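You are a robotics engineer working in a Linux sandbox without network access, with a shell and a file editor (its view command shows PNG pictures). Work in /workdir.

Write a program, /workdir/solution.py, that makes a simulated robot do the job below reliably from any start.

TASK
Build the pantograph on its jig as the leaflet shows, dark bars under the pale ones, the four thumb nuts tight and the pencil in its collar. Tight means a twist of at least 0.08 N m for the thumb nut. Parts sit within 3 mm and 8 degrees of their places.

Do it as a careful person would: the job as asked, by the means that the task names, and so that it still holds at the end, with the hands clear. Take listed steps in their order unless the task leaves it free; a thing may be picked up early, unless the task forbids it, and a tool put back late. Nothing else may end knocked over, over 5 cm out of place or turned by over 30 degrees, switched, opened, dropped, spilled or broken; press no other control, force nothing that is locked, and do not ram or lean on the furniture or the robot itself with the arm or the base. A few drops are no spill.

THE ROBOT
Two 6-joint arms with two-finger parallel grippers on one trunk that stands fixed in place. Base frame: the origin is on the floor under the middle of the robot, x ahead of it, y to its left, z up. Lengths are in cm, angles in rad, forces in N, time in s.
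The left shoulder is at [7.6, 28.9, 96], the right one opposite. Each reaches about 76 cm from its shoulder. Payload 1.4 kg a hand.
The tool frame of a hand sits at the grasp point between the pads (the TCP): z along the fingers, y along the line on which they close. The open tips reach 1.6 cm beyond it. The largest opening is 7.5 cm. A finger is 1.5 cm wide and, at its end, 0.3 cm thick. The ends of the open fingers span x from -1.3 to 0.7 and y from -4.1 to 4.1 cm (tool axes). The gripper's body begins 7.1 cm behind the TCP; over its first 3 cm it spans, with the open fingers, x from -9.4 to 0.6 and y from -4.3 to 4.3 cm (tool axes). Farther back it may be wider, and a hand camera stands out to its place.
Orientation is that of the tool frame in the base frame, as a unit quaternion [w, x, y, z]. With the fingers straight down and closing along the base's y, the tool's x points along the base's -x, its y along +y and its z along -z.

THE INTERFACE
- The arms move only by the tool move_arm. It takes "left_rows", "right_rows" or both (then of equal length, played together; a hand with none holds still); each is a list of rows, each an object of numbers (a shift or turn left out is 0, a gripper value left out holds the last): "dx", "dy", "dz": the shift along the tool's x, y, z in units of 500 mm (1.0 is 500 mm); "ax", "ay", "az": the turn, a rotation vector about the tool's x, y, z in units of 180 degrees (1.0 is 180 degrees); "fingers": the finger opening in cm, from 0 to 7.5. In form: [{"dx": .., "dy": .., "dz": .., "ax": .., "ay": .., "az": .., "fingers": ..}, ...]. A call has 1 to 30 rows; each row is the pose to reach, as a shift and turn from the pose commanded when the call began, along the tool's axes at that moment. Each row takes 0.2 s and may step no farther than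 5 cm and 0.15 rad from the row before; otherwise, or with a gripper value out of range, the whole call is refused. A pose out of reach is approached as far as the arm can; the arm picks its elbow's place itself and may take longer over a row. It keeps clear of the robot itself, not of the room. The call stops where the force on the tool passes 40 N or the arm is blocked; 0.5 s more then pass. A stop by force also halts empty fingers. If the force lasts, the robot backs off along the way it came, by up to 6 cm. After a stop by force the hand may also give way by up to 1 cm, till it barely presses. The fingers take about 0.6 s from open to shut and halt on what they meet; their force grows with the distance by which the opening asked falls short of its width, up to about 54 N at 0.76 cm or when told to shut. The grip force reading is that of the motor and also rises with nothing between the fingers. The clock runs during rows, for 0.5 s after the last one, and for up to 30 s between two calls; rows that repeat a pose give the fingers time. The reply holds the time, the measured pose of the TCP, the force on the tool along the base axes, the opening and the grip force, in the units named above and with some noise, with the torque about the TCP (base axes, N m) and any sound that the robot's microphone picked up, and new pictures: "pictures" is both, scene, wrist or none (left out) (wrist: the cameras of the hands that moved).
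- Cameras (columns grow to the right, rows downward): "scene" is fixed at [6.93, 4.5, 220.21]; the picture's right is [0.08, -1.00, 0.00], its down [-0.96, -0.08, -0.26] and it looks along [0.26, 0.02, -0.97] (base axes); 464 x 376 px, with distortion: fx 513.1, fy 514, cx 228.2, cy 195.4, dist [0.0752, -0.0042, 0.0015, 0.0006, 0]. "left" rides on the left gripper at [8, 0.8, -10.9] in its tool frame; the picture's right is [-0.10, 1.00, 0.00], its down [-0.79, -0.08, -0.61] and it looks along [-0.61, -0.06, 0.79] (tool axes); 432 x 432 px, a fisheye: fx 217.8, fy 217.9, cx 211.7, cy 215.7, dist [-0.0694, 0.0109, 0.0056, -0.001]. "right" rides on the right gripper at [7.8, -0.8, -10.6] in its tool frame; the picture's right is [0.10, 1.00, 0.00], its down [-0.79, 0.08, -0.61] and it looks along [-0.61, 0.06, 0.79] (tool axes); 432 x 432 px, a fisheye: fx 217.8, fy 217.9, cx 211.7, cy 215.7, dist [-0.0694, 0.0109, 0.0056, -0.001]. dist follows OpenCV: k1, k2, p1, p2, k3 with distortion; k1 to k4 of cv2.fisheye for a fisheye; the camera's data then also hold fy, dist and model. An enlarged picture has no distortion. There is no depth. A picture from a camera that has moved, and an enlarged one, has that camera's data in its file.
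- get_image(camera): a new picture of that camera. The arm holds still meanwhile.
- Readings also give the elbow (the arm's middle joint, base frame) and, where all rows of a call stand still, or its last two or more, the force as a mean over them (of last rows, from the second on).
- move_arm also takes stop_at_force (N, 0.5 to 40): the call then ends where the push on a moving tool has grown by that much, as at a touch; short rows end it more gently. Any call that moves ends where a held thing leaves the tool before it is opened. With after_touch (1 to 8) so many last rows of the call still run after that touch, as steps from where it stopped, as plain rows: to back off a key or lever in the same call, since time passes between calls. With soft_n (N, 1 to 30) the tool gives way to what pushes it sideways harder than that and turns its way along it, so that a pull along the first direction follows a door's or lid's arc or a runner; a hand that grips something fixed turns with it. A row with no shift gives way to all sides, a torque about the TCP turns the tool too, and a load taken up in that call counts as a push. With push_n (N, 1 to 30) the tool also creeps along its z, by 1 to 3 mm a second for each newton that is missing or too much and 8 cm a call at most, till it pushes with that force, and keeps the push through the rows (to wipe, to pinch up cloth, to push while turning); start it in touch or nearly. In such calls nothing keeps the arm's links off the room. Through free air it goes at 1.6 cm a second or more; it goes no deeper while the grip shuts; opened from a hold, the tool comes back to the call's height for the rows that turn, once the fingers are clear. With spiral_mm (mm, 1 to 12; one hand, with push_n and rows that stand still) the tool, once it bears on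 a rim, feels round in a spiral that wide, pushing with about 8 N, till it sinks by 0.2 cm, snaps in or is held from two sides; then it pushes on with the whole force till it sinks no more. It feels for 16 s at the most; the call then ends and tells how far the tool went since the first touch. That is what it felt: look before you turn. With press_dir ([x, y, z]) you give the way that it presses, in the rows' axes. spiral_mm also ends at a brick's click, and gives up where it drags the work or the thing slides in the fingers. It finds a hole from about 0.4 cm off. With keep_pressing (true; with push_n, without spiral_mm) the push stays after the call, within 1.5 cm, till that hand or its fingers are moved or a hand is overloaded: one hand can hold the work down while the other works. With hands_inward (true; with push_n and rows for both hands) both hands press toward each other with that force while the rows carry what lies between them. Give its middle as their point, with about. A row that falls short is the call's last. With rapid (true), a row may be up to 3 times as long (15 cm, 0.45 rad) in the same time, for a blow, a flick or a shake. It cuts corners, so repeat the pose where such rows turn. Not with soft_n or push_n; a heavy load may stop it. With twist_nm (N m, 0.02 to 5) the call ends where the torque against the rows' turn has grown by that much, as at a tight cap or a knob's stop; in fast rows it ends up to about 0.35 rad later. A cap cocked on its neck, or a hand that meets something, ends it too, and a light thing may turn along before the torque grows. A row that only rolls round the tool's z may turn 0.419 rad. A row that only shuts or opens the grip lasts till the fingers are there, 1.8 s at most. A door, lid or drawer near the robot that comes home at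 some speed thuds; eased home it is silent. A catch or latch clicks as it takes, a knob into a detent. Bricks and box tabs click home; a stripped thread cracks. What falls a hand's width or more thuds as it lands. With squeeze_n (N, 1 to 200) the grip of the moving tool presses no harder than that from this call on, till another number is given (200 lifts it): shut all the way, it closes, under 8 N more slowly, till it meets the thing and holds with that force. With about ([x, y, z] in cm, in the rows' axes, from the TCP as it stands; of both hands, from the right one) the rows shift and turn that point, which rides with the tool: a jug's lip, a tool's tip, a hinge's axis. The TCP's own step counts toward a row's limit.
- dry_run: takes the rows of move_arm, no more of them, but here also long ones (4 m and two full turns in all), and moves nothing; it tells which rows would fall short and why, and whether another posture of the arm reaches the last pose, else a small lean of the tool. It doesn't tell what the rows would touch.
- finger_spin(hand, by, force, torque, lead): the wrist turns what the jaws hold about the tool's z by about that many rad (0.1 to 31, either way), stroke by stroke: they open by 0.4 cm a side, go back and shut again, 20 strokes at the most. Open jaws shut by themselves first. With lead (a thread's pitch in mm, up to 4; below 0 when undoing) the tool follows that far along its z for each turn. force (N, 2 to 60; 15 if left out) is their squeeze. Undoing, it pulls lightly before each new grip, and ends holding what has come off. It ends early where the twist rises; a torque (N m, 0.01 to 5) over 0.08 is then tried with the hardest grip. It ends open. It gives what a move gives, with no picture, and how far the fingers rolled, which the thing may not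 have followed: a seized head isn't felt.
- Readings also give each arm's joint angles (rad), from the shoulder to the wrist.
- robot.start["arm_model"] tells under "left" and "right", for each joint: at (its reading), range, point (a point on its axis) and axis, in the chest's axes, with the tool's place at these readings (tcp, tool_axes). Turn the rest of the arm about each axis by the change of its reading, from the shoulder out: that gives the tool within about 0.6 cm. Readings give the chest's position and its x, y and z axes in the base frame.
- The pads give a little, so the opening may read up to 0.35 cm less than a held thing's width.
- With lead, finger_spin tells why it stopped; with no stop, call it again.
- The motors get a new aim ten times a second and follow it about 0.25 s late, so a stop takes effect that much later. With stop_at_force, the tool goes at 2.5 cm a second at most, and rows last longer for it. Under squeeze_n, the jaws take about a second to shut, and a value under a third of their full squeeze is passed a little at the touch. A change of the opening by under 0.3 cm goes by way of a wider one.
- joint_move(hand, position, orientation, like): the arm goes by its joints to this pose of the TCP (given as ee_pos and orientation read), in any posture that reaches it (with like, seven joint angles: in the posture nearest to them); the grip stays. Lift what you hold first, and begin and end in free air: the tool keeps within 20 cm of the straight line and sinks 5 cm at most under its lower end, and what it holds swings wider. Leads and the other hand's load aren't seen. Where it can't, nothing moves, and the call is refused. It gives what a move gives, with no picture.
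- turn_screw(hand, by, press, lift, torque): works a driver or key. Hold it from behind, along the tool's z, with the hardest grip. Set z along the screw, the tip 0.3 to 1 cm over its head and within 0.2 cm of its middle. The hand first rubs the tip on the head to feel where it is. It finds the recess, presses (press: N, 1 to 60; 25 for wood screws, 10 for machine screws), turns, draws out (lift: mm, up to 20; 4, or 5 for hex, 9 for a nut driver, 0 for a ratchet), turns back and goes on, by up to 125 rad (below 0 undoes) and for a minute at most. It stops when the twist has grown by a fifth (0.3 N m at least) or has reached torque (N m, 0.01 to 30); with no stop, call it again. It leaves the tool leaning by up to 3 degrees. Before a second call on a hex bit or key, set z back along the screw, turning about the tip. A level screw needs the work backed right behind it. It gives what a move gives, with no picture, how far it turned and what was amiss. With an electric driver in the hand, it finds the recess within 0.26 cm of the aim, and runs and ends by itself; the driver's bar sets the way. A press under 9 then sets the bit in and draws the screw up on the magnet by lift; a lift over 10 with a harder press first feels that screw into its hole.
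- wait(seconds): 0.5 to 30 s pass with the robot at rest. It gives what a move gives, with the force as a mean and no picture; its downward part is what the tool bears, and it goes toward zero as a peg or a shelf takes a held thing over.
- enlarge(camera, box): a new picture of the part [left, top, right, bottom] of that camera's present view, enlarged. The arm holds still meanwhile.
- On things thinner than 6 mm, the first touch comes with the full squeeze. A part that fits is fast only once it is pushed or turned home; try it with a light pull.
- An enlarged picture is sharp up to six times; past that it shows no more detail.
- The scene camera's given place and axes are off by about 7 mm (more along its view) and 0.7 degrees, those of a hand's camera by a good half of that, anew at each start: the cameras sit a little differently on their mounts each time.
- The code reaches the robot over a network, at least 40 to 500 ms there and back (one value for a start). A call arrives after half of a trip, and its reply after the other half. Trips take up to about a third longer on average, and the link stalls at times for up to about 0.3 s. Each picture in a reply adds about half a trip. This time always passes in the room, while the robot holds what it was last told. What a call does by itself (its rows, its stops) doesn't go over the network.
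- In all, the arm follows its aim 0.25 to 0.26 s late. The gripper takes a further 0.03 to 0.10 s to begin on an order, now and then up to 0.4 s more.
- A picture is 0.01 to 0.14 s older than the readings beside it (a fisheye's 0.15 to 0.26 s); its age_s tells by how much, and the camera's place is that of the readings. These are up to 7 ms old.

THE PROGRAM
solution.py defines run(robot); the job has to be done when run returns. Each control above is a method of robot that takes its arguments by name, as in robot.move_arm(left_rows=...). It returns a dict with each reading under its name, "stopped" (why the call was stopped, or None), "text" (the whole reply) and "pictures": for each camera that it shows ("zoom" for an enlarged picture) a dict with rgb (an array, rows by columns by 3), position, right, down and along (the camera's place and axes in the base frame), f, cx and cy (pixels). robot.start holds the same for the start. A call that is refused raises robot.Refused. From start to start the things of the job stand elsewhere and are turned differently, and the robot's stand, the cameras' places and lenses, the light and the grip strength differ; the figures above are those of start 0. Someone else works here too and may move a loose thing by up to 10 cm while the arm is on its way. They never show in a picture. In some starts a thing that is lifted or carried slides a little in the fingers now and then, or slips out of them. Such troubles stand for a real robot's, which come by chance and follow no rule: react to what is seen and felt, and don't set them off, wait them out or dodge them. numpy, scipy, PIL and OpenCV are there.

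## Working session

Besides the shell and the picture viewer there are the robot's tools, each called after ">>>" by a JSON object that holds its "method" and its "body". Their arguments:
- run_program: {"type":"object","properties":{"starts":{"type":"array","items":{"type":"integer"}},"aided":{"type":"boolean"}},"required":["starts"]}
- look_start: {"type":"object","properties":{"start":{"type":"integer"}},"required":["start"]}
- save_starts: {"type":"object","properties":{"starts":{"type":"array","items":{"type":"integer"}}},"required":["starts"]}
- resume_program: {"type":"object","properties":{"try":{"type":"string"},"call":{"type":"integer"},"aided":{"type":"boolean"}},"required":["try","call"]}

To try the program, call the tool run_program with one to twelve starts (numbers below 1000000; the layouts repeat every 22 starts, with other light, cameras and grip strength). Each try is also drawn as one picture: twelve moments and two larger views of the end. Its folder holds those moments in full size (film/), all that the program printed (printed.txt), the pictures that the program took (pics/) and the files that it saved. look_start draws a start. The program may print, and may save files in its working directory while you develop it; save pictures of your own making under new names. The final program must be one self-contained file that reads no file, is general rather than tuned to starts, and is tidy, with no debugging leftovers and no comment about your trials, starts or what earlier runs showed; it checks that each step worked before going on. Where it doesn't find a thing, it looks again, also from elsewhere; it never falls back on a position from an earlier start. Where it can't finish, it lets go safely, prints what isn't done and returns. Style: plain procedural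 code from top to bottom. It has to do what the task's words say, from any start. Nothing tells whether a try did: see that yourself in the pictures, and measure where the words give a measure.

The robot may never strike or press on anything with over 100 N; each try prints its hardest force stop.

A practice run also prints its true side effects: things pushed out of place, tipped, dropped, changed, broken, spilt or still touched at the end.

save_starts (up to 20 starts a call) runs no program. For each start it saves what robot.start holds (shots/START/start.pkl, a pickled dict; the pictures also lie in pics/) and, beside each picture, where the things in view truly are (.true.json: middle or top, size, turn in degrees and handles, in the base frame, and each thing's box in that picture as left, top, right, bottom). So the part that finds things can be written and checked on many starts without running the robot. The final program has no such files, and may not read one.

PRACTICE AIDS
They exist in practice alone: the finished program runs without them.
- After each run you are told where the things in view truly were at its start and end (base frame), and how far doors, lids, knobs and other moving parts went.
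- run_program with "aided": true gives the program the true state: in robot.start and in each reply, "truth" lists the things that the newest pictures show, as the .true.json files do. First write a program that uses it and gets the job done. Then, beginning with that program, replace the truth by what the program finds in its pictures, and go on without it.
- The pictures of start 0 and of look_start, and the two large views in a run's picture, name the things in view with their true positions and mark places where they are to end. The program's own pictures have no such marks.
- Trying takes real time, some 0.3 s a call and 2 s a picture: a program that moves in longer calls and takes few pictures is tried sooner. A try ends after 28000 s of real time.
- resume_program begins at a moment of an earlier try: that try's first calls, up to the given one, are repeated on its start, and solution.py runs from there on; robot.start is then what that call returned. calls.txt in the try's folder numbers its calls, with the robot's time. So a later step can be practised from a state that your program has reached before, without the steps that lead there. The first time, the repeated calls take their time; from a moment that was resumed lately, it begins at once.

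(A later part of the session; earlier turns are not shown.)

```bash
cd /workdir; cat src/60_plan.py; ls runs/027_start37/film
```

```text
# ---------------------------------------------------------------- planning

PLATE = (18.0, 48.0)    # how far ahead and aside the gripper must keep from the plate that the arms stand on
TILTS = np.radians([0, 8, 16, 22, 28, 33, 38, 42, 46, -15])


def relief(without, margin, farthest=0.0):
    """The heights of all that stands about, widened by a margin; the leaflet is a slope behind the work."""
    bodies = [apply(where(name), body["corners"]) for name, thing in things.items()
              if thing["kind"] in SHAPES and name not in without and thing["carrier"] not in arms
              for body in SHAPES[thing["kind"]]["solids"]]
    heights = np.full(CELLS, TABLE, np.float32)
    for corners in sorted(bodies, key=lambda corners: corners[:, 2].max()):
        paint(heights, corners, corners[:, 2].max())
    foot = max(where("jig")[0, 3] + 15 if "jig" in things else 0, farthest + 1.5)
    return np.maximum(cv2.dilate(heights, disc(margin)), TABLE + 2.5 * (PLACES[..., 0] - foot))


@functools.cache
def hand_points(opening):
    """Points on the fingers, and a little outside the gripper's body and its camera."""
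    points = [(x, side * (opening / 2 + y), z) for side in (-1, 1) for z in np.arange(1.55, -6.5, -0.5)
              for x in np.linspace(0.55 + 0.1 * (1.55 - z), -0.75 - 1.15 * (1.55 - z), int(7 - 2 * z))
              for y in (0, 0.25 + 0.3 * (1.55 - z))]
    points += box(np.arange(-10, 1.6, 0.7), np.arange(-5.25, 5.3, 0.7), [-5.8])
    points += box([0.6], np.arange(-4.55, 4.6, 0.7), np.arange(-9.5, -6, 0.7))
    points += box(np.arange(1.5, 7, 0.7), np.arange(-2.1, 2.2, 0.7), [-9.5])
    points += box(np.arange(7, 10.6, 0.7), np.arange(-2.1, 2.2, 0.7), [-9.8, -13])
    points = np.array(points + box([-12, -4], [-4, 4], [-14, -22]))
    return points[points[:, 0] + points[:, 2] < np.where(points[:, 2] < -9, -0.6, 9)]


def headroom(points, heights):
    return (points[:, 2] - heights[map_cells(points)]).min()


def pinch(tip, yaw, tilt):
    """The tool's pose with the fingertips at a place, leaning back by tilt from straight down."""
    x = -0.1 + 0.65 * np.clip(tilt / 0.7, -1, 1)
    lowest = ((0.55 if tilt > 0 else -0.75) - x) * np.sin(tilt)
    return upright(np.add(tip, [0, 0, lowest]), yaw) @ pose(rotation([0, np.pi - tilt, 0])) @ shift(-x, 0, -1.6)


def nearer_hand(place):
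    return min(HANDS, key=lambda hand: norm(place[:2] - arms[hand]["base"][:2, 3]))


def bearing(hand, place):
    """The direction from an arm's base to a place."""
    return np.arctan2(*(place[:2] - arms[hand]["base"][:2, 3])[::-1])


def backed(hand, T, height, back=None):
    """A pose raised, and drawn a little toward the arm's base."""
    away = T[:2, 3] - arms[hand]["base"][:2, 3]
    back = height * np.clip((norm(away) - 35) / 80, 0, 0.3) if back is None else back
    return shift(*(-back * unit(away)), height) @ T


def turns_of(kind):
    """The turns that leave a part looking the same."""
    count = {"post": 4, "nut": 24, "pencil": 24, "long pale bar": 1}.get(kind, 2)
    return [upright((0, 0, 0), 2 * np.pi * k / count) for k in range(count)]


def grips_of(kind, rests):
    """Poses of the tool in a part's frame, for a part that is upright or rests in one of these ways."""
    if kind in BARS:
        places = (0, -2.5, 2.5) if "short" in kind else (-8.4, -5.6, -2.8, 2.8, 5.6, 8.4)
        yaws = (0, np.pi) if kind == "long pale bar" else (0,)
        return [pinch((x, 0, 0.06), yaw, tilt) for x in places for yaw in yaws for tilt in TILTS]
    height = {"post": 1.25, "nut": 0.35, "pencil": 6.0}[kind]
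    grips = [pinch((0, 0, height), 0, tilt) for tilt in TILTS]
    grips += [upright((0, 0, 0), yaw) @ pinch((-0.08 * (kind == "nut"), 0, height), 0, tilt)
              for yaw in np.radians([0, 5, 10] if kind == "nut" else [0])
              for tilt in np.radians([49, 51, 53, 54.5, 58])]
    if kind == "post":
        grips += [pinch((0, 0, BLOCK + 0.25), yaw, tilt)
                  for yaw in np.radians([22, 45, 68]) for tilt in np.radians([0, 22, 38, 44, 51, 57, 62])]
    if kind == "pencil":
        grips.append(pinch((0, 0, height), 0, np.radians(65)))
    place = {"post": (0.5, 0, 0.3), "nut": (0, 0, 0.25), "pencil": (1.7, 0, 0.06)}[kind]
    return grips + [inv(rest) @ pinch(place, yaw, tilt) for rest in rests if rest[2, 2] < 0.9
                    for yaw in (0, np.pi) for tilt in np.radians([-40, -32, 0, 20, 35, 50])]


def by_stud(kind, grip):
    return kind == "post" and grip[2, 3] > BLOCK + 1.3


def stance_cost(hand, T, opening, maps):
    """How awkward a pose of the tool is; endless if it is out of reach or the hand would hit something."""
    if T[2, 2] > -0.4 or norm(T[:2, 3] - arms[hand]["base"][:2, 3]) > 76:
        return np.inf
    q = joints_for(hand, T)
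    if leeway(q) < -0.05:
        return np.inf
    spare = min(leeway(q), leeway(joints_for(hand, backed(hand, T, 8))))
    points = apply(T, hand_points(opening))
    room = headroom(points, maps[0])
    ahead = points[:, 0] + 0.4 * np.maximum(hand_points(opening)[:, 0], 0)
    on_robot = (ahead < PLATE[0]) & (abs(points[:, 1]) < PLATE[1])
    if spare < -0.05 or room < -0.6 or (on_robot & (points[:, 2] < arms[hand]["base"][2, 3])).any():
        return np.inf
    return (1.5 * lean(T) ** 2 + 0.4 * q[5] ** 2 + 1.5 * (q[4] - np.pi / 2) ** 2 + 20 * max(0.3 - spare, 0) ** 2
            + 10 * max(0.95 - q[2], 0) ** 2 + 15 * (spare < 0)
            + 1.5 * (headroom(points, maps[1]) < -0.05) + (25 - 60 * room) * (room < -0.05))


def surroundings(name, T):
    return [relief([name], margin, apply(T, shape_of(name)["edges"][:, :3])[:, 0].max()) for margin in (0.25, 1.0)]


def best_stance(hand, kind, T, grip, maps):
    """The cost of holding a part in a pose with a grip, and the turn of the part that suits best."""
    return min(((stance_cost(hand, T @ turn @ grip, WIDTHS[kind] + 1.4, maps), turn) for turn in turns_of(kind)),
               key=lambda option: option[0])


def stances(kind, grips, T, maps):
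    """For each hand and grip, the cost of holding a part in a pose, and the turn of the part that suits best."""
    costs, turns = zip(*[best_stance(hand, kind, T, grip, maps) for hand in HANDS for grip in grips])
    return np.array(costs), turns


def resting_places(name, rests):
    """Yields poses in which a part can be laid on the bare table or board, the handiest for both arms first."""
    kind, heights = things[name]["kind"], relief([name], 1.5)
    votes, views = cell["table"]
    bare = cv2.erode((votes > 0.5 * views + 0.1).astype(np.uint8), disc(1.0)) > 0
    outline = SHAPES[kind]["edges"][::5, :3]
    sockets = apply(where("jig"), [[*POINTS[socket], 0] for socket in SOCKETS])
    options, taken = [], []
    for x, y, (k, rest) in itertools.product(range(24, 60), range(-36, 37, 2), enumerate(rests)):
        remote = np.hypot(max(x, 30) - 6, abs(y) + 30) + 0.1 * abs(x - 30)
        yaws = np.radians(range(0, 360 // len(turns_of(kind)), 15) if abs(rest[2, 2]) > 0.9 else range(0, 360, 30))
        options += [(remote + 6 * abs(np.cos(yaw)) * (kind in BARS), x, y, yaw, k) for yaw in yaws]
    for spacing, (_, x, y, yaw, k) in itertools.product((9, 3), sorted(options)):
        points = apply(upright((x, y, 0), yaw) @ rests[k], outline)
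        under, board = map_cells(points), on_board(points, 1.5).all()
        clear = norm(sockets[:, None, :2] - points[:, :2], axis=2).min() > 2.5 if board else bare[under].all()
        if clear and heights[under].max() < TABLE + BOARD * board + 0.15:
            key = np.array([x, y, 8 * yaw, 9 * k])
            if all(norm(key - earlier) >= np.clip(len(taken) / 6, 3, spacing) for earlier in taken):
                taken.append(key)
                yield upright((x, y, TABLE + BOARD * board), yaw) @ rests[k]


def plan_move(name, goal):
    """The hand and grip to take a part with, and where to set it down for another grip if that serves better."""
    kind, start = things[name]["kind"], where(name)
    rests = [rest for rest in RESTS[kind] if rest[2, 2] > start[2, 2] - 0.4]
    grips = grips_of(kind, rests)
    options = list(itertools.product(HANDS, range(len(grips))))
    extra = np.array([0.02 * grips[k][0, 3] ** 2 + 3 * by_stud(kind, grips[k]) + 1.5 * cell["used"][name, hand, k]
                      for hand, k in options])
    at_start, turns = stances(kind, grips, start, surroundings(name, start))
    at_goal = stances(kind, grips, goal, surroundings(name, goal))[0]
    at_goal += [6 * lean(grips[k]) ** 2 + 8 * by_stud(kind, grips[k]) for _, k in options]
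    places, maps = resting_places(name, rests), surroundings(name, pose())
    stops, between, onward = [None], np.zeros((0, len(options))), at_goal[None]
    for enough in (4, 15, 15, 30, 30, 30) if np.isfinite(at_start.min()) and np.isfinite(at_goal.min()) else ():
        if (at_start + extra + onward).min() < enough:
            break
        for T in itertools.islice(places, 14 * len(rests)):
            stops.append(T)
            between = np.vstack([between, stances(kind, grips, T, maps)[0]])
        for _ in range(4):
            from_stop = 2 + (between + extra + onward.min(0)).min(1)
            onward = np.vstack([at_goal, between + from_stop[:, None]])
    costs = at_start + extra + onward
    stop, option = np.unravel_index(costs.argmin(), costs.shape)
    hand, k = options[option]
    return dict(cost=costs.min(), name=name, hand=hand, grip=turns[option] @ grips[k], stop=stops[stop],
                key=(name, hand, k), to_grip=at_start.min())


def plan_drag(name):
    """The hand, its pose on top of a lying part (in that part's frame) and the way that leads into the open."""
    T, body = where(name), shape_of(name)["solids"][0]
    maps, outline = surroundings(name, T), apply(T, body["corners"])
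    expect(np.ptp(outline[:, 2]) < 2.3 or T[2, 2] < 0.99, name + " can't be reached")
    room = GRID * cv2.distanceTransform(np.uint8(maps[0] < outline[:, 2].min() + 0.8), cv2.DIST_L2, 3)
    far = np.min([norm(PLACES - arm["base"][:2, 3], axis=2) for arm in arms.values()], 0)
    worth = np.sqrt(np.minimum(room, 4)) - 0.05 * abs(far - 40)
    ways = sorted(circle(4.5, 0),
                  key=lambda way: -sum(worth[map_cells(outline + k * way)].mean() for k in (0.3, 0.6, 1)))
    options = []
    for (rank, way), hand, aside in itertools.product(enumerate(ways[:5]), HANDS, (-0.25, 0, 0.3)):
        tip = np.r_[(outline.mean(0) + aside * WIDTHS[things[name]["kind"]] * unit(way))[:2], outline[:, 2].max()]
        for yaw, tilt, roll in np.radians(box(range(-90, 91, 30), (20, 35, 48, 54, 60, 64), (-90, 0, 90))):
            tool = pinch(tip, bearing(hand, tip) + yaw, tilt) @ upright((0, 0, 0), roll)
            ends = apply(tool, box((-0.75, 0.55), (-0.25, 0.25), [1.55]))
            tool[:3, 3] += tip - ends[ends[:, 2] < ends[:, 2].min() + 0.05].mean(0)
            cost = sum(stance_cost(hand, shift(*(k * way)) @ tool, 0, maps) for k in (0, 1))
            options.append((cost + rank + 30 * (aside + 0.25) ** 2, hand, inv(T) @ tool, way))
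    cost, *plan = min(options, key=lambda option: option[0])
    expect(cost < 50, name + " can't be reached")
    return plan


def travel(hand, T, fingers=None):
    """Takes the tool to a pose in free air, no higher over the things between than is safe."""
    arm, start = arms[hand], where(hand)
    points = hand_points(4.0)
    if arm["holds"]:
        points = np.r_[points, apply(where(arm["holds"], hand), shape_of(arm["holds"])["edges"][::3, :3])]
    heights = relief([], 2.0, max(apply(U, points[points[:, 2] > 0])[:, 0].max() for U in (start, T)) + 1)
    routes = []
    for rise, back in itertools.product((0, 2, 4, 7, 10, 14), (0, 2, 6, 12)):
        top = max(start[2, 3], T[2, 3]) + rise
        vias = [backed(hand, U, top - U[2, 3], back * (norm(U[:2, 3] - arm["base"][:2, 3]) > 30 + back))
                for U in (start, T)]
        a, b = (joints_for(hand, via) for via in vias)
        swing = list(np.linspace(bent(a), bent(b), 2 + int(abs(b - a).max() / 0.08)))
        room = min(headroom(apply(tool_at(hand, q, np.zeros(6)), points), heights) for q in swing)
        cost = rise + 0.5 * back + 100 * max(1.5 - room, 0) + 300 * max(-min(leeway(a), leeway(b)), 0)
        routes.append((cost, vias, swing))
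    _, vias, swing = min(routes, key=lambda route: route[0])
    up = straight(hand, start, vias[0], 3)
    down = straight(hand, vias[1], vias[1], 3) + straight(hand, vias[1], T, 3)
    path = [arm["joints"]]
    for q in up + swing[1:-1] + down:
        if abs(q - path[-1]).max() > 0.01:
            path.append(q)
    follow(hand, path + [joints_for(hand, T)] * (len(path) == 1), fingers)


def parking(hand):
    """A pose up and out to a hand's own side."""
    side = 1 if hand == "left" else -1
    return pinch(arms[hand]["base"][:3, 3] + [18, 10 * side, -2], 0.4 * side, 0)


def park(hand):
    if norm(difference(parking(hand), where(hand))[:3]) > 4:
        travel(hand, parking(hand))


def other(hand):
    return HANDS[1 - HANDS.index(hand)]
00_0s.png
01_21s.png
02_33s.png
03_49s.png
04_67s.png
05_94s.png
06_106s.png
07_137s.png
08_170s.png
09_199s.png
10_221s.png
11_250s.png
```

View /workdir/runs/027_start37/film.png

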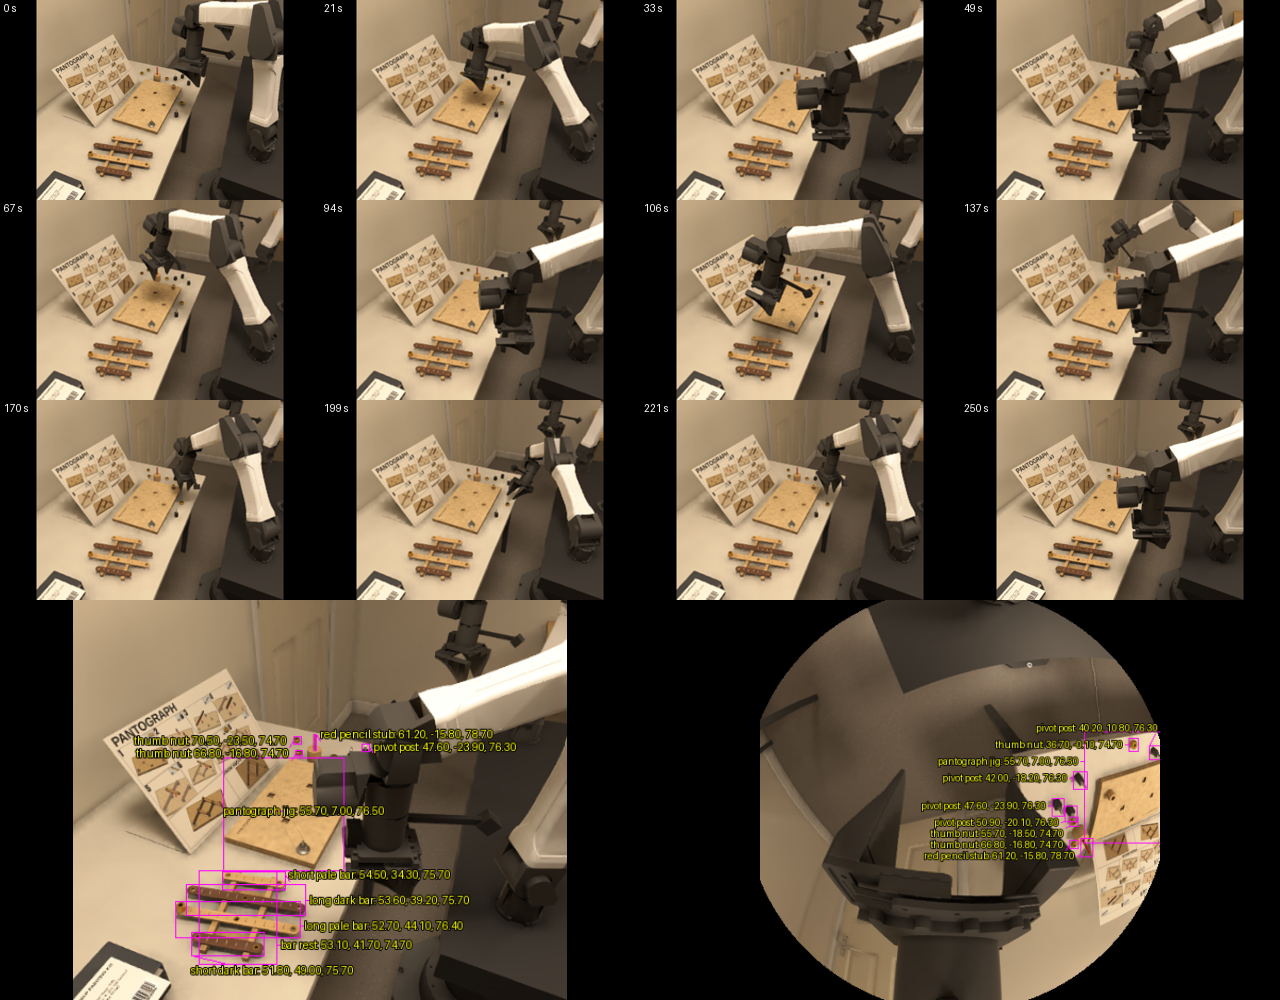

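```bash
cd /workdir; cat t8.py; cat mk.sh; cat src/55_find.py
```

```text
# offline planning over layouts
from lib import *
import lib,sys
from multiprocessing import Pool
def setup(i):
    class R: start=pickle.load(open(f'shots/{i}/start.pkl','rb'))
    begin(R); seen=[]; n={}
    for cam in ('scene','left','right'):
        for t in json.load(open(f'shots/{i}/pics/000_{cam}.true.json'))['things']:
            if t['centre'] in seen: continue
            seen.append(t['centre']); kind={'pantograph jig':'jig','pivot post':'post','thumb nut':'nut','red pencil stub':'pencil'}.get(t['name'],t['name'])
            if kind not in SHAPES: continue
            name=kind
            if kind in('post','nut'): name=f'{kind} {n.get(kind,0)}'; n[kind]=n.get(kind,0)+1
            put(name,kind,None,true_pose(t),np.eye(6)*1e-6)
            if kind=='pencil': put('block','block',None,raised(true_pose(t),-.5),np.eye(6)*1e-6)
    j=where('jig')[:2,3]; cell['table'][:]=(PLACES[...,0]>j[0]-21)&(PLACES[...,0]<j[0]+15)&(abs(PLACES[...,1]-j[1])<45)
    mid=np.mean([where(b)[:2,3] for b in BARS if b in things],0); cell['table'][0]*=norm(PLACES-mid,axis=2)>13
def go(i):
    setup(i); out=[]; t0=time.time()
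    for step in STEPS:
        kind,points=step; seat=seat_of(kind,points); s=''
        for _ in range(5):
            loose=[n for n,t in things.items() if t['kind']==kind and t['carrier'] is None]
            if not loose: s='none'; break
            plan=min((plan_move(n,where('jig')@seat) for n in loose),key=lambda p:p['cost']); name=plan['name']
            s+=f"{plan['hand'][0].upper()}{np.degrees(lean(where(name)@plan['grip'])):.0f}:{plan['cost']:.0f}"+('' if plan['stop'] is None else '>')
            if plan['cost']>14: s+='@%.0f,%.0f'%tuple(where(name)[:2,3])
            if plan['stop'] is None: hand_over(name,'jig',0,where('jig')@seat); cell['mounted'][step]=name; break
            hand_over(name,None,0,plan['stop'])
        if kind=='nut' and loose:
            try: h,t,a,b=stroke_plan(name,cell['mounted'].get(('post',points))); s+=f"[{h[0]}{np.degrees(t):.0f},{np.degrees(a-b):.0f}]"
            except Mishap: s+='[none]'
            hand_over(name,'jig',0,raised(where(name),-.6))
        out.append(s)
    print(i,' '.join(out[:4]),'|',' '.join(out[4:8]),'|',' '.join(out[8:12]),'|',out[12],f'{time.time()-t0:.0f}s',flush=True)
if __name__=='__main__': Pool(2).map(go,list(map(int,sys.argv[1:])),1)
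#!/bin/bash
# mk.sh [extra files]: dev build
cd /workdir; cat src/*.py "$@" dev_tail.py > solution.py; python3 -c "import solution"


# ---------------------------------------------------------------- finding things

GRID, CORNER, CELLS = 0.25, np.array([5.0, -85.0]), (320, 680)    # a map of the table, seen from above
PLACES = CORNER + GRID * np.moveaxis(np.indices(CELLS), 0, 2)

# How things look from above: their material, and the length, width and height of the patch that it makes.
PATCHES = {"jig": ("wood", 37, 23, BOARD),
           "long dark bar": ("dark", 24.9, 2, BAR), "long pale bar": ("wood", 24.9, 2, BAR),
           "short dark bar": ("dark", 13.7, 2, BAR), "short pale bar": ("wood", 13.7, 2, BAR),
           "pencil in block": ("red", 4, 0.8, 6.5), "pencil": ("red", 7, 0.7, 0.4),
           "post": ("black", 2.6, 1.8, 1.1), "nut": ("brass", 2, 2, 1.0), "eyelet": ("eyelet", 1, 1, 3.3)}
LOOKOUTS = [(0, 0), (0, -28), (0, 28), (-14, -12), (-14, 12), (12, -14), (12, 14),
            (-14, -36), (12, -36), (-14, 40), (12, 40)]


def map_cells(points):
    return tuple(np.clip(np.round((points[..., :2] - CORNER) / GRID), 0, np.subtract(CELLS, 1)).astype(int).T)


def paint(image, corners, value):
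    """Fills the convex outline of some places on a map."""
    cells = np.round((corners[:, 1::-1] - CORNER[::-1]) / GRID).astype(np.int32)
    cv2.fillConvexPoly(image, cv2.convexHull(cells), value)


def disc(radius):
    return cv2.getStructuringElement(cv2.MORPH_ELLIPSE, (2 * round(radius / GRID) + 1,) * 2)


def onto_level(eye, points, level):
    """Where the lines of sight through some points meet a level."""
    return eye + (points - eye) * (eye[2] - level) / np.maximum(eye[2] - points[..., 2:], 0.3)


def ramp(x, nothing, full):
    return np.clip((x - nothing) / (full - nothing), 0, 1)


def from_above(hand, level, beneath=()):
    """Maps of the materials that a hand's camera sees, and of how well it sees each place past the known things."""
    pic, camera = picture(hand), where(hand + " camera")
    eye = camera[:3, 3]
    pixels = project(pic, apply(inv(camera), np.dstack([PLACES, np.full(CELLS, level)])))
    slant = np.arctan2(norm(PLACES - eye[:2], axis=2), eye[2] - level)
    covered = np.zeros(CELLS, np.uint8)
    for name in filter(shape_of, set(things) - set(beneath)):
        for body in shape_of(name)["solids"][name == "jig":]:
            paint(covered, onto_level(eye, apply(where(name), body["corners"]), level), 1)
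    weight = in_picture(pic, pixels) * ramp(slant, 1.15, 0.7) * (cv2.dilate(covered, disc(0.4)) == 0)
    logs = np.log(sample(pic["rgb"], pixels) + 10.0)
    seen = logs[in_picture(pic, pixels) & (slant < 1.45)]
    if len(seen) < 100:
        return dict.fromkeys(("table", *(patch[0] for patch in PATCHES.values())), 0 * weight), 0 * weight
    lightest = seen[seen[:, 2] > np.percentile(seen[:, 2], 97) - 0.3]
    unclipped = lightest[lightest[:, 0] <= max(np.log(255), np.percentile(lightest[:, 0], 10))]
    red, green, blue = np.moveaxis(logs - np.median(unclipped, 0), 2, 0)
    light, warmth, yellow = (red + green + blue) / 3, red - blue, 2 * green - red - blue
    dark = ramp(warmth, 0.1, 0.25) * ramp(light, -0.3, -0.5) * ramp(yellow, 0.05, -0.08)
    return dict(table=ramp(warmth, 0.25, 0.12) * ramp(light, -0.65, -0.45), dark=dark,
                wood=ramp(warmth, 0.12, 0.25) * ramp(red, -0.8, -0.5) * ramp(yellow, -0.15, -0.03) * (1 - dark),
                black=ramp(light, -0.55, -1.0) * ramp(warmth, 0.4, 0.2),
                brass=ramp(warmth, 0.55, 0.8) * ramp(yellow, -0.05, 0.15),
                eyelet=ramp(cv2.blur(blue, (15, 15)) - blue, 0.05, 0.35) * ramp(warmth, 0.4, 0.6),
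                red=ramp(warmth, 0.3, 0.6) * ramp(yellow, -0.22, -0.4)), weight


def patches(hand, kind):
    """Places on the lines of sight to patches that look like a thing, with their directions; the best first."""
    material, length, width, height = PATCHES[kind]
    level = TABLE + height + (kind in BARS)
    beneath = [name for name, thing in things.items()
               if kind in BARS and PATCHES.get(thing["kind"], PATCHES[kind])[0] != material]
    maps, weight = from_above(hand, level, beneath)
    image, ground = maps[material] * (weight > 0), np.maximum(maps["table"], maps["wood"] * (material != "wood"))
    layers = np.float32([image, (1 - ground) * (weight > 0), np.maximum(image, (weight == 0) * ("short" in kind))])
    rim = 2.0 if kind == "jig" else 1.0
    size = round((np.hypot(length, width) / 2 + 3) / GRID)
    x, y = np.mgrid[-size:size + 1, -size:size + 1] * GRID
    yaws = np.linspace(0, np.pi, int(min(2.5 * length, 60)), endpoint=False)
    scores = []
    for yaw in yaws:
        past = abs(x * np.cos(yaw) + y * np.sin(yaw)) - length / 2
        beside = abs(y * np.cos(yaw) - x * np.sin(yaw)) - width / 2
        out = np.maximum(past, beside)
        inside, near, far, ends = (area / area.sum() for area in (
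            out <= 0, abs(out / rim - 0.6) < 0.4, abs(out - 1.6) < 0.6, (beside < -0.2) & (abs(past - 1.7) < 0.8)))
        kernels = (inside - near, -0.5 * far, -1.6 * ends * (kind in BARS))
        scores.append(sum(cv2.filter2D(layer, -1, kernel) for layer, kernel in zip(layers, kernels) if kernel.any()))
    best, found = np.max(scores, 0), []
    if kind != "jig":
        fallen = kind in BARS and cell["used"][kind] > 0
        best[(cv2.dilate(weight, disc(2 * fallen)) < 0.4) | on_board(PLACES) & (material == "wood")] = 0
    least = 0.52 if kind == "jig" else 0.44 if kind in BARS else 0.3
    while best.max() > least and len(found) < (8 if length < 3 else 2):
        at = np.unravel_index(best.argmax(), CELLS)
        found.append((np.r_[PLACES[at], level], yaws[np.argmax([score[at] for score in scores])]))
        best[norm(PLACES - PLACES[at], axis=2) < (2.4 if length < 3 else max(4, width / 2))] = 0
    if "pale" in kind and len(cell["mounted"]) > len(SOCKETS):
        # On the board a pale bar shows by its eyelets alone.
        for (a, _), (b, _) in itertools.combinations(patches(hand, "eyelet"), 2):
            if abs(norm(b - a) / PITCH - 1) < 0.25 and on_board(np.array([a, b])).any():
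                middles = [a, b] if "long" in kind else [(a + b) / 2]
                found += [(middle, np.arctan2(*(b - a)[1::-1])) for middle in middles]
    return found[:8]


def on_board(places, margin=0.0):
    jig = where("jig")
    return (abs((places[..., :2] - jig[:2, 3]) @ jig[:2, :2]) < np.subtract([18.5, 11.5], margin)).all(-1)


def bedded(kind, eye, place, yaws, lowest):
    """Guesses, along a line of sight, of how a long part would lie on what is under it."""
    _, length, width, height = PATCHES[kind]
    heights, steps, slopes = relief([], 0), np.linspace(-0.5, 0.5, 51) * length, np.linspace(-0.5, 0.5, 51)
    found = []
    for level, yaw in itertools.product(TABLE + np.arange(lowest, 5, 0.5), yaws):
        foot = onto_level(eye, place, level + height)
        under = heights[map_cells(foot + np.outer(steps, [np.cos(yaw), np.sin(yaw), 0]))]
        bed, slope = min(zip((under - np.outer(slopes, steps)).max(1), slopes))
        T = upright([*foot[:2], bed], yaw) @ pose(rotation([0, -np.arctan(slope), 0])) @ RESTS[kind][0]
        if abs(bed - level) < 0.45:
            doubt = spread(50, 50, 0.15 * width, 6, 1, 6) + abs(slope) * spread(0, 0, 0.8, 0, 8, 0)
            found.append((T, along_axes(RESTS[kind][0], doubt), 0))
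    return found


def guesses(kind, eye, place, yaw):
    """The poses that a thing may have if it makes a patch at a place, each with its doubt and its handicap."""
    height = PATCHES[kind][3]
    yaws = (yaw, yaw + np.pi) if kind in ("jig", "long pale bar", "pencil") else (yaw,)
    level = [upright(place - [0, 0, height], yaw) for yaw in yaws]
    if kind == "jig":
        return [(T, spread(50, 50, 0.01, 0.05, 0.05, 5), 0) for T in level]
    if kind in BARS and not on_board(place):
        return [(T @ twist([0, 0, 0, 0, tip, 0]), spread(50, 50, 1, 1, 1, 3), 0.2 * abs(tip))
                for T in level for tip in (0, -0.1, 0.1)] + bedded(kind, eye, place, yaws, 0.5)
    if kind in BARS or kind == "pencil":
        return bedded(kind, eye, place, yaws, 0)
    ground = TABLE + BOARD * on_board(onto_level(eye, place, TABLE + BOARD + height))
    foot = onto_level(eye, place, ground + height) - [0, 0, height]
    found = []
    for rest in RESTS[kind]:
        lying = abs(rest[2, 2]) < 0.9
        doubt = along_axes(rest, spread(50, 50, 0.02, 0.2, 4 if lying and kind == "nut" else 0.2, 10))
        found += [(upright(foot, yaw + np.radians(turn)) @ rest, doubt, 0.08 * lying - 0.03 * (rest[2, 2] < -0.9))
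                  for turn in (range(0, 360, 30) if lying else (0, 30, 60) if kind == "post" else (0,))]
    return found


def suppose(hand, name, kind, T, doubt):
    """Puts a thing into the belief, on the line of sight from a hand's camera."""
    put(name, kind, None, T, doubt)
    frame = where(name, hand + " camera")
    view = unit(frame[:3, 3]) @ frame[:3, :3]
    across = 1.5 if kind == "jig" else 0.3 if kind in ("post", "nut") else 0.6
    on_the_line = block_diag(np.eye(3) * across ** 2 + np.outer(view, view) * 1e3, np.eye(3) * 10)
    tell(name, hand + " camera", frame, on_the_line)


def bore_met(pic, frame):
    """The share of a nut's bore that is dark in a picture, if the nut has this pose in the camera's frame."""
    end = NUT if inv(frame)[2, 3] > 0 else 0
    rings = project(pic, apply(frame, [circle(0.22, end), circle(0.47, end)]))
    inside, outside = sample(smooth_colours(pic), rings)[..., 0]
    return np.mean(inside < 0.8 * outside)


def identify(hand, name, kind, place, yaw):
    """Takes a close look at a patch and, if it is the thing, keeps that in the belief."""
    earlier, pics, fits = things.get(name), None, []
    for T, doubt, handicap in guesses(kind, where(hand + " camera")[:3, 3], place, yaw):
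        suppose(hand, name, kind, T, doubt)
        pics = pics or pictures_of(hand, name)
        met, lesson = match(hand, name, pics)
        bore = bore_met(pics[0], where(name, hand + " camera") @ twist(lesson[2])) if pics and kind == "nut" else 0
        fits.append((met - handicap + 0.2 * bore, met - handicap, T, doubt))
    _, share, T, doubt = max(fits, key=lambda option: option[0], default=(0, 0, None, None))
    if share > 0.48:
        suppose(hand, name, kind, T, doubt)
        if observe(hand, name, pics, (0,)):
            return True
    things.pop(name, None)
    if earlier:
        put(name, kind, None, earlier["pose"], spread(1, 1, 0.01, 0.05, 0.05, 2))
    return False


def check_rest(hand, name):
    """From some sides a small part fits more ways than one, so a poor or odd fit is made anew. Was the belief right?"""
    T, kind = where(name), things[name]["kind"]
    if kind == "pencil" or (T[2, 2] > 0.9 and match(hand, name, pictures_of(hand, name))[0] > 0.55):
        return True
    forget(name)
    expect(identify(hand, name, kind, apply(T, (0, 0, PATCHES[kind][3])), yaw_of(T)), name + " isn't where it was")
    recast(name, max(turns_of(kind), key=lambda turn: np.trace(inv(T) @ where(name) @ turn)))
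    return where(name)[:3, 2] @ T[:3, 2] > 0.9


def missing():
    """The parts that aren't known to be anywhere, as pairs of a name and a kind."""
    parts = [(bar, bar) for bar in sorted(BARS)] + [("pencil", "pencil in block"), ("pencil", "pencil")]
    parts += [(f"{kind} {k}", kind) for kind in ("post", "nut") for k in range(len(SOCKETS))]
    return [(name, kind) for name, kind in parts if name not in things]


def discover(hand):
    """Looks for all missing parts in a hand's view."""
    for kind in dict.fromkeys(kind for _, kind in missing()):
        for place, yaw in patches(hand, kind):
            name = next((name for name, other in missing() if other == kind), None)
            if not name or not identify(hand, name, kind, place, yaw):
                continue
            if kind in BARS:
                check_ends(hand, name)
            elif kind == "pencil in block":
                put("block", "block", name, pose(), spread(0.1, 0.1, 0.01, 0.1, 0.1, 0.1))
                hand_over("block", None, 0)
                things[name]["kind"] = "pencil"
                hand_over(name, None, spread(0.05, 0.05, 0.03, 1, 1, 0), raised(where(name), 0.5))


def overlook(place, hand=None, craning=False):
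    """Brings the camera of the nearer hand to where it sees the table round a place. Gives the hand."""
    hand = hand or nearer_hand(place)
    base = arms[hand]["base"][:2, 3]
    away = np.clip(place, [25, -60], [70, 60]) - base
    farther, height, tilt = (8, 25, 0.75) if craning else (0, 19, 0.3)
    tip = base + unit(away) * (np.clip(norm(away) - 6, 26, 48) + farther)
    park(other(hand))
    travel(hand, pinch([*tip, TABLE + height], bearing(hand, tip), tilt), None if arms[hand]["holds"] else 7.5)
    return hand


def find_jig(near):
    for offset, by in itertools.product(LOOKOUTS[:5], (None, *HANDS)):
        if by is None or offset == (0, 0):
            hand = overlook(near + offset, by)
            if any(identify(hand, "jig", "jig", place, yaw) for place, yaw in patches(hand, "jig")):
                return hand
    raise Mishap("the jig isn't to be seen")


def search(near, found):
    """Looks over the table from one place after another, at last also behind things, till found() holds."""
    for craning, offset in itertools.product((False, True), LOOKOUTS):
        if found():
            break
        hand = overlook(near + offset, craning=craning)
        look_round(hand)
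        discover(hand)
```

```bash
cd /workdir; cat src/40_belief.py; sed -n 95,167p src/20_shapes.py; cat ed.py; cat smoke.py
```

```text
# ---------------------------------------------------------------- the arms' kinematics

HANDS = ("left", "right")
SHOULDER, UPPER_ARM, FOREARM, WRIST, TOOL = 2.0, 26.4, (-6.0, 24.5), 7.4, (4.4, 0, 16.63)
LINKS = np.array([(0, 0, 0), (SHOULDER, 0, 0), (0, 0, UPPER_ARM), (FOREARM[0], 0, FOREARM[1]),
                  (0, 0, WRIST), (0, 0, 0)])
AXES = np.eye(3)[[2, 1, 1, 1, 0, 2]]
STRAIGHT = np.array([0, 0, 0, 0, np.pi / 2, 0])
LIMITS = np.array([(-2.5, -1.45, 0.55, -1.45, 0.15, -1.87), (2.5, 2.0, 2.85, 1.45, 3.0, 1.87)])
END_STOPS = np.array([(-2.55, -1.52, 0.3, -1.52, 0.06, -2.04), (2.55, 2.04, 3.03, 1.52, 3.08, 2.04)])


def chain(q):
    """The tool's pose in the arm's base, the twist of each joint and the weight's torque on it."""
    T, twists, places = pose(), [], []
    for link, axis, angle in zip(LINKS, AXES, q - STRAIGHT):
        T = T @ pose(rotation(axis * angle), link)
        twists.append(T[:3, :3] @ axis)
        places.append(T[:3, 3])
    axes, places, T = np.array(twists), np.array(places), T @ shift(*TOOL)
    radii = np.r_[places[:5], apply(T, [[-4.4, 0, -11]])] @ [np.cos(q[0]), np.sin(q[0]), 0]
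    weights = np.array([0, 0, 0.10, 0.045, 0.08, 0.08])
    torques = [(radii[k:] - radii[k]) @ weights[k:] for k in (1, 2, 3)]
    return T, np.c_[np.cross(places, axes), axes].T, np.r_[0, torques, 0, 0]


def unchain(T):
    """The joint angles for a pose of the tool in the arm's base; out of reach the elbow is straight."""
    wrist = apply(T, -np.array(TOOL))
    waist = np.arctan2(wrist[1], wrist[0])
    R = rotation([0, 0, -waist]) @ T[:3, :3]
    pitch = np.arctan2(R[0, 2], R[2, 2]) % (2 * np.pi)
    out, up = np.hypot(*wrist[:2]) - WRIST * np.sin(pitch) - SHOULDER, wrist[2] - WRIST * np.cos(pitch)
    forearm = np.hypot(*FOREARM)
    bend = np.arccos(np.clip((out ** 2 + up ** 2 - UPPER_ARM ** 2 - forearm ** 2) / (2 * UPPER_ARM * forearm), -1, 1))
    shoulder = np.arctan2(out, up) - np.arctan2(forearm * np.sin(bend), UPPER_ARM + forearm * np.cos(bend))
    elbow = bend - np.arctan2(*FOREARM)
    return STRAIGHT + [waist, shoulder, elbow, pitch - shoulder - elbow,
                       -np.arcsin(R[1, 2]), np.arctan2(R[1, 0], R[1, 1])]


def bent(q, least=0.4):
    """Joint angles for nearly the same pose, within the end stops and with the elbow safely short of straight."""
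    return np.clip(q + max(least - q[2], 0) * np.array([0, -0.5, 1, -0.5, 0, 0]), *END_STOPS)


def mirrored(hand, q):
    """Turns the joint angles that the robot reads into those of the chain, and back."""
    return STRAIGHT + (q - STRAIGHT) * ([-1, 1, 1, 1, -1, -1] if hand == "left" else 1)


def leeway(q):
    """How far the joints are from their limits; below zero a pose is out of reach."""
    return min((q - LIMITS[0]).min(), (LIMITS[1] - q).min())


# ---------------------------------------------------------------- what is believed about the cell
# Things form a tree: each has a pose in the frame of what carries it. One Kalman filter holds the
# doubt about all these poses and about the errors in the arms' joints.

things, arms, cell = {}, {}, {}


def new_unknowns(doubt):
    known = len(cell["doubt"])
    cell["doubt"] = block_diag(cell["doubt"], doubt)
    return slice(known, known + len(doubt))


def put(name, kind, carrier, T, doubt):
    """Sets a thing's pose anew, forgetting what was known of it."""
    if name not in cell["unknowns"]:
        cell["unknowns"][name] = new_unknowns(doubt)
    at = cell["unknowns"][name]
    cell["doubt"][at] = cell["doubt"][:, at] = 0
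    cell["doubt"][at, at] = doubt
    things[name] = dict(kind=kind, carrier=carrier, pose=T, at=at)


def loosen(name, doubt):
    """Allows for a thing having moved a little."""
    at = things[name]["at"]
    cell["doubt"][at, at] += doubt


def recast(name, T):
    """Takes a thing to have the pose T in what was its own frame so far."""
    at, change = things[name]["at"], adjoint(inv(T))
    cell["doubt"][at] = change @ cell["doubt"][at]
    cell["doubt"][:, at] = cell["doubt"][:, at] @ change.T
    things[name]["pose"] = things[name]["pose"] @ T


def forget(name):
    """Drops a part from the belief, noting where to begin the search for it."""
    cell["last_seen"] = where(name)[:2, 3]
    cell["mounted"] = {step: part for step, part in cell["mounted"].items() if part != name}
    cell["tight"].discard(name)
    if name == "pencil" and "block" in things and norm(where(name, "block")[:2, 3]) < 1:
        del things["block"]
    del things[name]


def error_terms(q, side):
    """How offset, slack, play and sag add up to the error of each joint."""
    return np.hstack([np.eye(6), np.eye(6), np.diag(side), np.diag(chain(q)[2])])


def locate(name):
    """A thing's pose in the base frame, and its twist for a change of each unknown."""
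    if name is None:
        return pose(), np.zeros((6, len(cell["doubt"])))
    T, G = locate(things[name]["carrier"])
    if name in arms:
        arm = arms[name]
        terms = error_terms(arm["joints"], arm["side"])
        tool, twists, _ = chain(arm["joints"] + terms @ arm["errors"])
        G[:, arm["at"]] = adjoint(T) @ twists @ terms
        T = T @ tool
    T = T @ things[name]["pose"]
    G[:, things[name]["at"]] = adjoint(T)
    return T, G


def where(name, of=None):
    return inv(locate(of)[0]) @ locate(name)[0]


def relation(name, of):
    """A thing's pose in another's frame, and its twist, along its own axes, for each unknown."""
    (T, G), (U, V) = locate(name), locate(of)
    return inv(U) @ T, adjoint(inv(T)) @ (G - V)


def hand_over(name, carrier, doubt, T=None):
    """Lets something else carry a thing from now on; T is its new pose in the base frame, if it has moved."""
    relative, H = relation(name, carrier)
    at, change = things[name]["at"], np.eye(len(cell["doubt"]))
    change[at] = H
    cell["doubt"] = change @ cell["doubt"] @ change.T
    cell["doubt"][at, at] += doubt
    things[name].update(carrier=carrier, pose=relative if T is None else inv(where(carrier)) @ T)


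def learn(H, before, change, after):
    """Takes in that a relation, with the doubt before, has been found changed, with the doubt after."""
    gain = cell["doubt"] @ H.T @ inv(before)
    step = gain @ change
    doubt = cell["doubt"] - gain @ (before - after) @ gain.T
    cell["doubt"] = (doubt + doubt.T) / 2
    for thing in things.values():
        thing["pose"] = thing["pose"] @ twist(step[thing["at"]])
    for arm in arms.values():
        arm["errors"] = arm["errors"] + step[arm["at"]]


def tell(name, of, T, doubt):
    """Takes in that a thing has about the pose T in another's frame."""
    frame, H = relation(name, of)
    before = H @ cell["doubt"] @ H.T + 1e-9 * np.eye(6)
    after = inv(inv(before) + inv(doubt))
    learn(H, before, after @ inv(doubt) @ untwist(inv(frame) @ T), after)


def tool_at(hand, q, side):
    """Where the tool truly is at these readings of the joints."""
    return where(hand + " base") @ chain(q + error_terms(q, side) @ arms[hand]["errors"])[0] @ things[hand]["pose"]


def joints_for(hand, T, side=np.zeros(6)):
    """What the joints will read when the tool truly has this pose."""
    q = unchain(inv(things[hand + " base"]["pose"]) @ T @ inv(things[hand]["pose"]))
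    return q - error_terms(q, side) @ arms[hand]["errors"]


def read_pose(reply, hand):
    w, x, y, z = reply[hand + "_orientation"]
    return pose(Rotation.from_quat([x, y, z, w]).as_matrix(), reply[hand + "_ee_pos"])


def read_joints(reply, hand, base):
    """The joints' readings, refined by the finer reading of the tool's pose."""
    q = mirrored(hand, np.delete(reply[hand + "_joint angles"], 2))
    T, twists, _ = chain(q)
    weights = np.array([0.08, 0.08, 0.08, 0.8, 0.8, 0.8])
    J = weights[:, None] * (adjoint(shift(*-T[:3, 3])) @ twists)
    return q + np.linalg.solve(J.T @ J + np.eye(6), J.T @ (weights * difference(inv(base) @ read_pose(reply, hand), T)))


def take_readings(reply):
    for hand, arm in arms.items():
        if hand + "_ee_pos" not in reply:
            continue
        q = read_joints(reply, hand, arm["base"])
        way = np.maximum(abs(q - arm["joints"]) - 0.001, 0)
        if way.any() or arm["driven"]:
            arm["side"] = np.tanh((arm["aim"] + SAG - q) / (0.12 * FRICTION))
        arm.update(joints=q, opening=reply[hand + "_grip_width"], readings=reply, driven=False)
        kept, slack = np.exp(-way / 0.15), np.arange(6, 12) + arm["at"].start
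        arm["errors"][6:12] *= kept
        cell["doubt"][slack] *= kept[:, None]
        cell["doubt"][:, slack] *= kept
        cell["doubt"][slack, slack] += (1 - kept ** 2) * np.radians(0.15) ** 2


def begin(robot):
    """Sets up the belief from the first readings."""
    for store in (things, arms, cell):
        store.clear()
    cell.update(robot=robot, doubt=np.zeros((0, 0)), unknowns={}, pictures={}, mounted={}, tight=set(), used=Counter(),
                table=np.zeros((2, *CELLS)), block_offset=np.zeros(3))
    start = robot.start
    for hand in HANDS:
        base = shift(*start["arm_model"][hand]["point"][0][:2], round(start["chest position"][2], 1))
        q = read_joints(start, hand, base)
        deviations = np.radians(np.r_[1.4, 1.0, 1.0, 2.5, 2.7, 2.5, np.repeat([0.15, 0.05, 0.15], 6)])
        arms[hand] = dict(base=base, joints=q, aim=q, side=np.zeros(6), driven=False, adrift=True, holds=None,
                          friction=np.ones((2, 6)), at=new_unknowns(np.diag(deviations ** 2)),
                          errors=np.r_[np.zeros(12), -PLAY, np.zeros(6)])
        put(hand + " base", None, None, base, spread(0.7, 0.7, 0.4, 0.3, 0.3, 0.1))
        put(hand, "hand", hand + " base", pose(), spread(0.2, 0.2, 0.3, 0.3, 0.3, 0.1))
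        put(hand + " camera", None, hand, inv(read_pose(start, hand)) @ given_camera(start["pictures"][hand]),
            spread(0.35, 0.35, 0.5, 0.35, 0.35, 0.35))
    take_readings(start)
def post_shape(sheen=0.0):
    """From as low as a hand's camera sees what the hand holds, the block's top has a sheen."""
    return shape(solid(box((-0.785, 0.785), (-0.785, 0.785), (0.015, BLOCK - 0.015)), BLACK + sheen, matt=sheen > 0),
                 solid(turned([(0.3, BLOCK), (0.3, 3.5), (0.275, 4.38), (0.18, STUD)], count=16), STEEL,
                       0.1, 0.02, False))


def nut_shape():
    return shape(solid(turned([(1.0, 0.5), (1.09, 0.6), (1.09, 1.29), (1.0, NUT)], count=36), BRASS, 0.2, 0.035, False),
                 solid(turned([(0.7, 0), (0.7, 0.5)]), BRASS, 0.2, 0.03, False),
                 mark(circle(1.0, NUT, count=36), BRASS - 0.2, BRASS, width=CREASE),
                 mark(circle(0.33, NUT), BRASS - 0.2, BRASS, width=CREASE, slack=0.005),
                 *[mark(circle(radius, 0), BRASS - 0.4, BRASS, width=CREASE, normal=(0, 0, -1))
                   for radius in (0.33, 0.7)])


def bar_shape(name):
    holes = (np.arange(len(BARS[name])) - (len(BARS[name]) - 1) / 2) * PITCH
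    colour, ink = (DARK_WOOD, WOOD) if "dark" in name else (WOOD, WOOD - 0.45)
    ends = [turned([(0.99, 0.01), (0.99, BAR - 0.01)], (x, 0)) for x in (holes[0] - 0.25, holes[-1] + 0.25)]
    pieces = [solid(np.vstack(ends), colour, 0.3, 0.025)]
    for x, point in zip(holes, BARS[name]):
        if point == "ring":
            pieces += [solid(turned([(0.8, BAR), (0.8, 1.97)], (x, 0)), BRASS, matt=False),
                       mark(circle(0.41, 2.0, (x, 0), 16), BRASS - 0.4, BRASS, width=CREASE)]
        else:
            pieces += [mark(circle(0.6, BAR, (x, 0)), BRASS - 0.4, BRASS, width=CREASE),
                       mark(circle(0.35, BAR, (x, 0), 16), BRASS - 0.4, BRASS, width=CREASE, slack=0.02)]
    for k in range(6 * (len(holes) - 1)):
        if k % 6:
            x = holes[0] + k * PITCH / 6
            pieces.append(mark([[x, -0.45, BAR], [x, 0.45, BAR]], ink, colour, width=0.07))
    return shape(*pieces)


@functools.cache
def hand_shape(opening):
    """The fingers and the gripper's body, in the tool frame."""
    pieces = [solid(box((-9, 0.6), (-4.8, 4.8), (-9, -6.3)), BLACK, where=lambda p: p[:, 2] > 0),
              solid(box((-7.5, -1), (-3, 3), (-19, -9)), BLACK, where=lambda p: p[:, 2] > 0)]
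    # Sections of a finger: z, front, back, inner face, outer face at the front and at the back.
    cuts = [(1.6, 0.5, -0.74, 0.01, 0.24, 0.24), (1.52, 0.6, -0.8, 0.015, 0.275, 0.24),
            (-1.22, 0.6, -3.28, 0.135, 0.77, 0.5), (-4.0, 0.6, -5.8, 0.258, 1.94, 0.7),
            (-6.3, 0.6, -9.4, 0.26, 2.6, 1.0)]
    for side in (-1, 1):
        for part in (cuts[:3], cuts[2:4], cuts[3:]):
            corners = [(x, side * (y + opening / 2), z) for z, front, back, inner, thick, thin in part
                       for x, y in ((front, inner), (front, thick), (back, inner), (back, thin))]
            pieces.append(solid(corners, BLACK, 0.1, matt=False,
                                where=lambda p: (p[:, 2] > -3.9) & (p[:, 0] > -4)))
    return shape(*pieces)


def pencil_shape(foot):
    return shape(solid(turned([(0.375, foot + 1.2), (0.375, foot + PENCIL)], count=16), RED, matt=False),
                 solid(turned([(0.03, foot), (0.37, foot + 1.2)], count=16), WOOD, slack=0.05))


def block_shape(*contents):
    return shape(solid(turned([(2.19, 0), (2.19, 3.98)], count=36), WOOD, 0.3, 0.03),
                 *[(form["solids"], form["edges"]) for form in contents])


SHAPES = {"jig": jig_shape(), "post": post_shape(), "held post": post_shape(0.3), "nut": nut_shape(),
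          "pencil": pencil_shape(0), "block": block_shape(), "pencil in block": block_shape(pencil_shape(0.5)),
          **{name: bar_shape(name) for name in BARS}}

# The poses in which a part rests on a level surface: upright, on its side (along x), aslant and upside down.
RESTS = {"post": [pose(), twist([-1.3, 0, 0.785, 0, np.pi / 2, 0])],
         "nut": [pose(), twist([-0.95, 0, 1.1, 0, np.pi / 2, 0]), twist([-0.75, 0, 0.56, 0, 0.91, 0]),
                 twist([0, 0, NUT, 0, np.pi, 0])],
         "pencil": [twist([-4.8, 0, 0.375, 0, np.pi / 2, 0])],
         **{kind: [pose()] for kind in ("jig", "pencil in block", *BARS)}}
def sub(path,*pairs):
    s=open(path).read()
    for a,b in zip(pairs[::2],pairs[1::2]):
        assert s.count(a)==1,(s.count(a),a)
        s=s.replace(a,b)
    open(path,'w').write(s)
def fn(path,name,new):
    """replace a top-level function"""
    import re
    s=open(path).read(); m=re.search(r'^def '+name+r'\(.*?(?=^\n\n\S|\Z)',s,re.S|re.M); assert m,name
    s=s[:m.start()]+(new.strip('\n')+'\n' if new else '')+s[m.end()+(0 if new else 2):]; open(path,'w').write(s)
# replays a logged run's replies for the first calls, to catch silly errors
import pickle,os,sys,cv2,runpy
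L=pickle.load(open('/workdir/runs/016_start71/log.pkl','rb')); C=[l for l in L if l['k']=='call']
os.makedirs('/tmp/smoke',exist_ok=True); os.chdir('/tmp/smoke'); open('say.txt','w')
class Done(BaseException): pass
class R:
    start=L[0]['start']; n=0
    class Refused(Exception): pass
    def __getattr__(s,name):
        def f(**kw):
            c=C[R.n]; R.n+=1
            if c['name']!=name or R.n>int((sys.argv+[70])[1]): raise Done
            return dict(c['r'],pictures={k.split('_')[1]:dict(p,rgb=cv2.imdecode(p['rgb'],1)) for k,p in c['pics'].items()})
        return f
try: runpy.run_path('/workdir/solution.py')['run'](R())
except Done: print('smoke ok after',R.n,'calls')
else: print(open('say.txt').read()[-700:])
```

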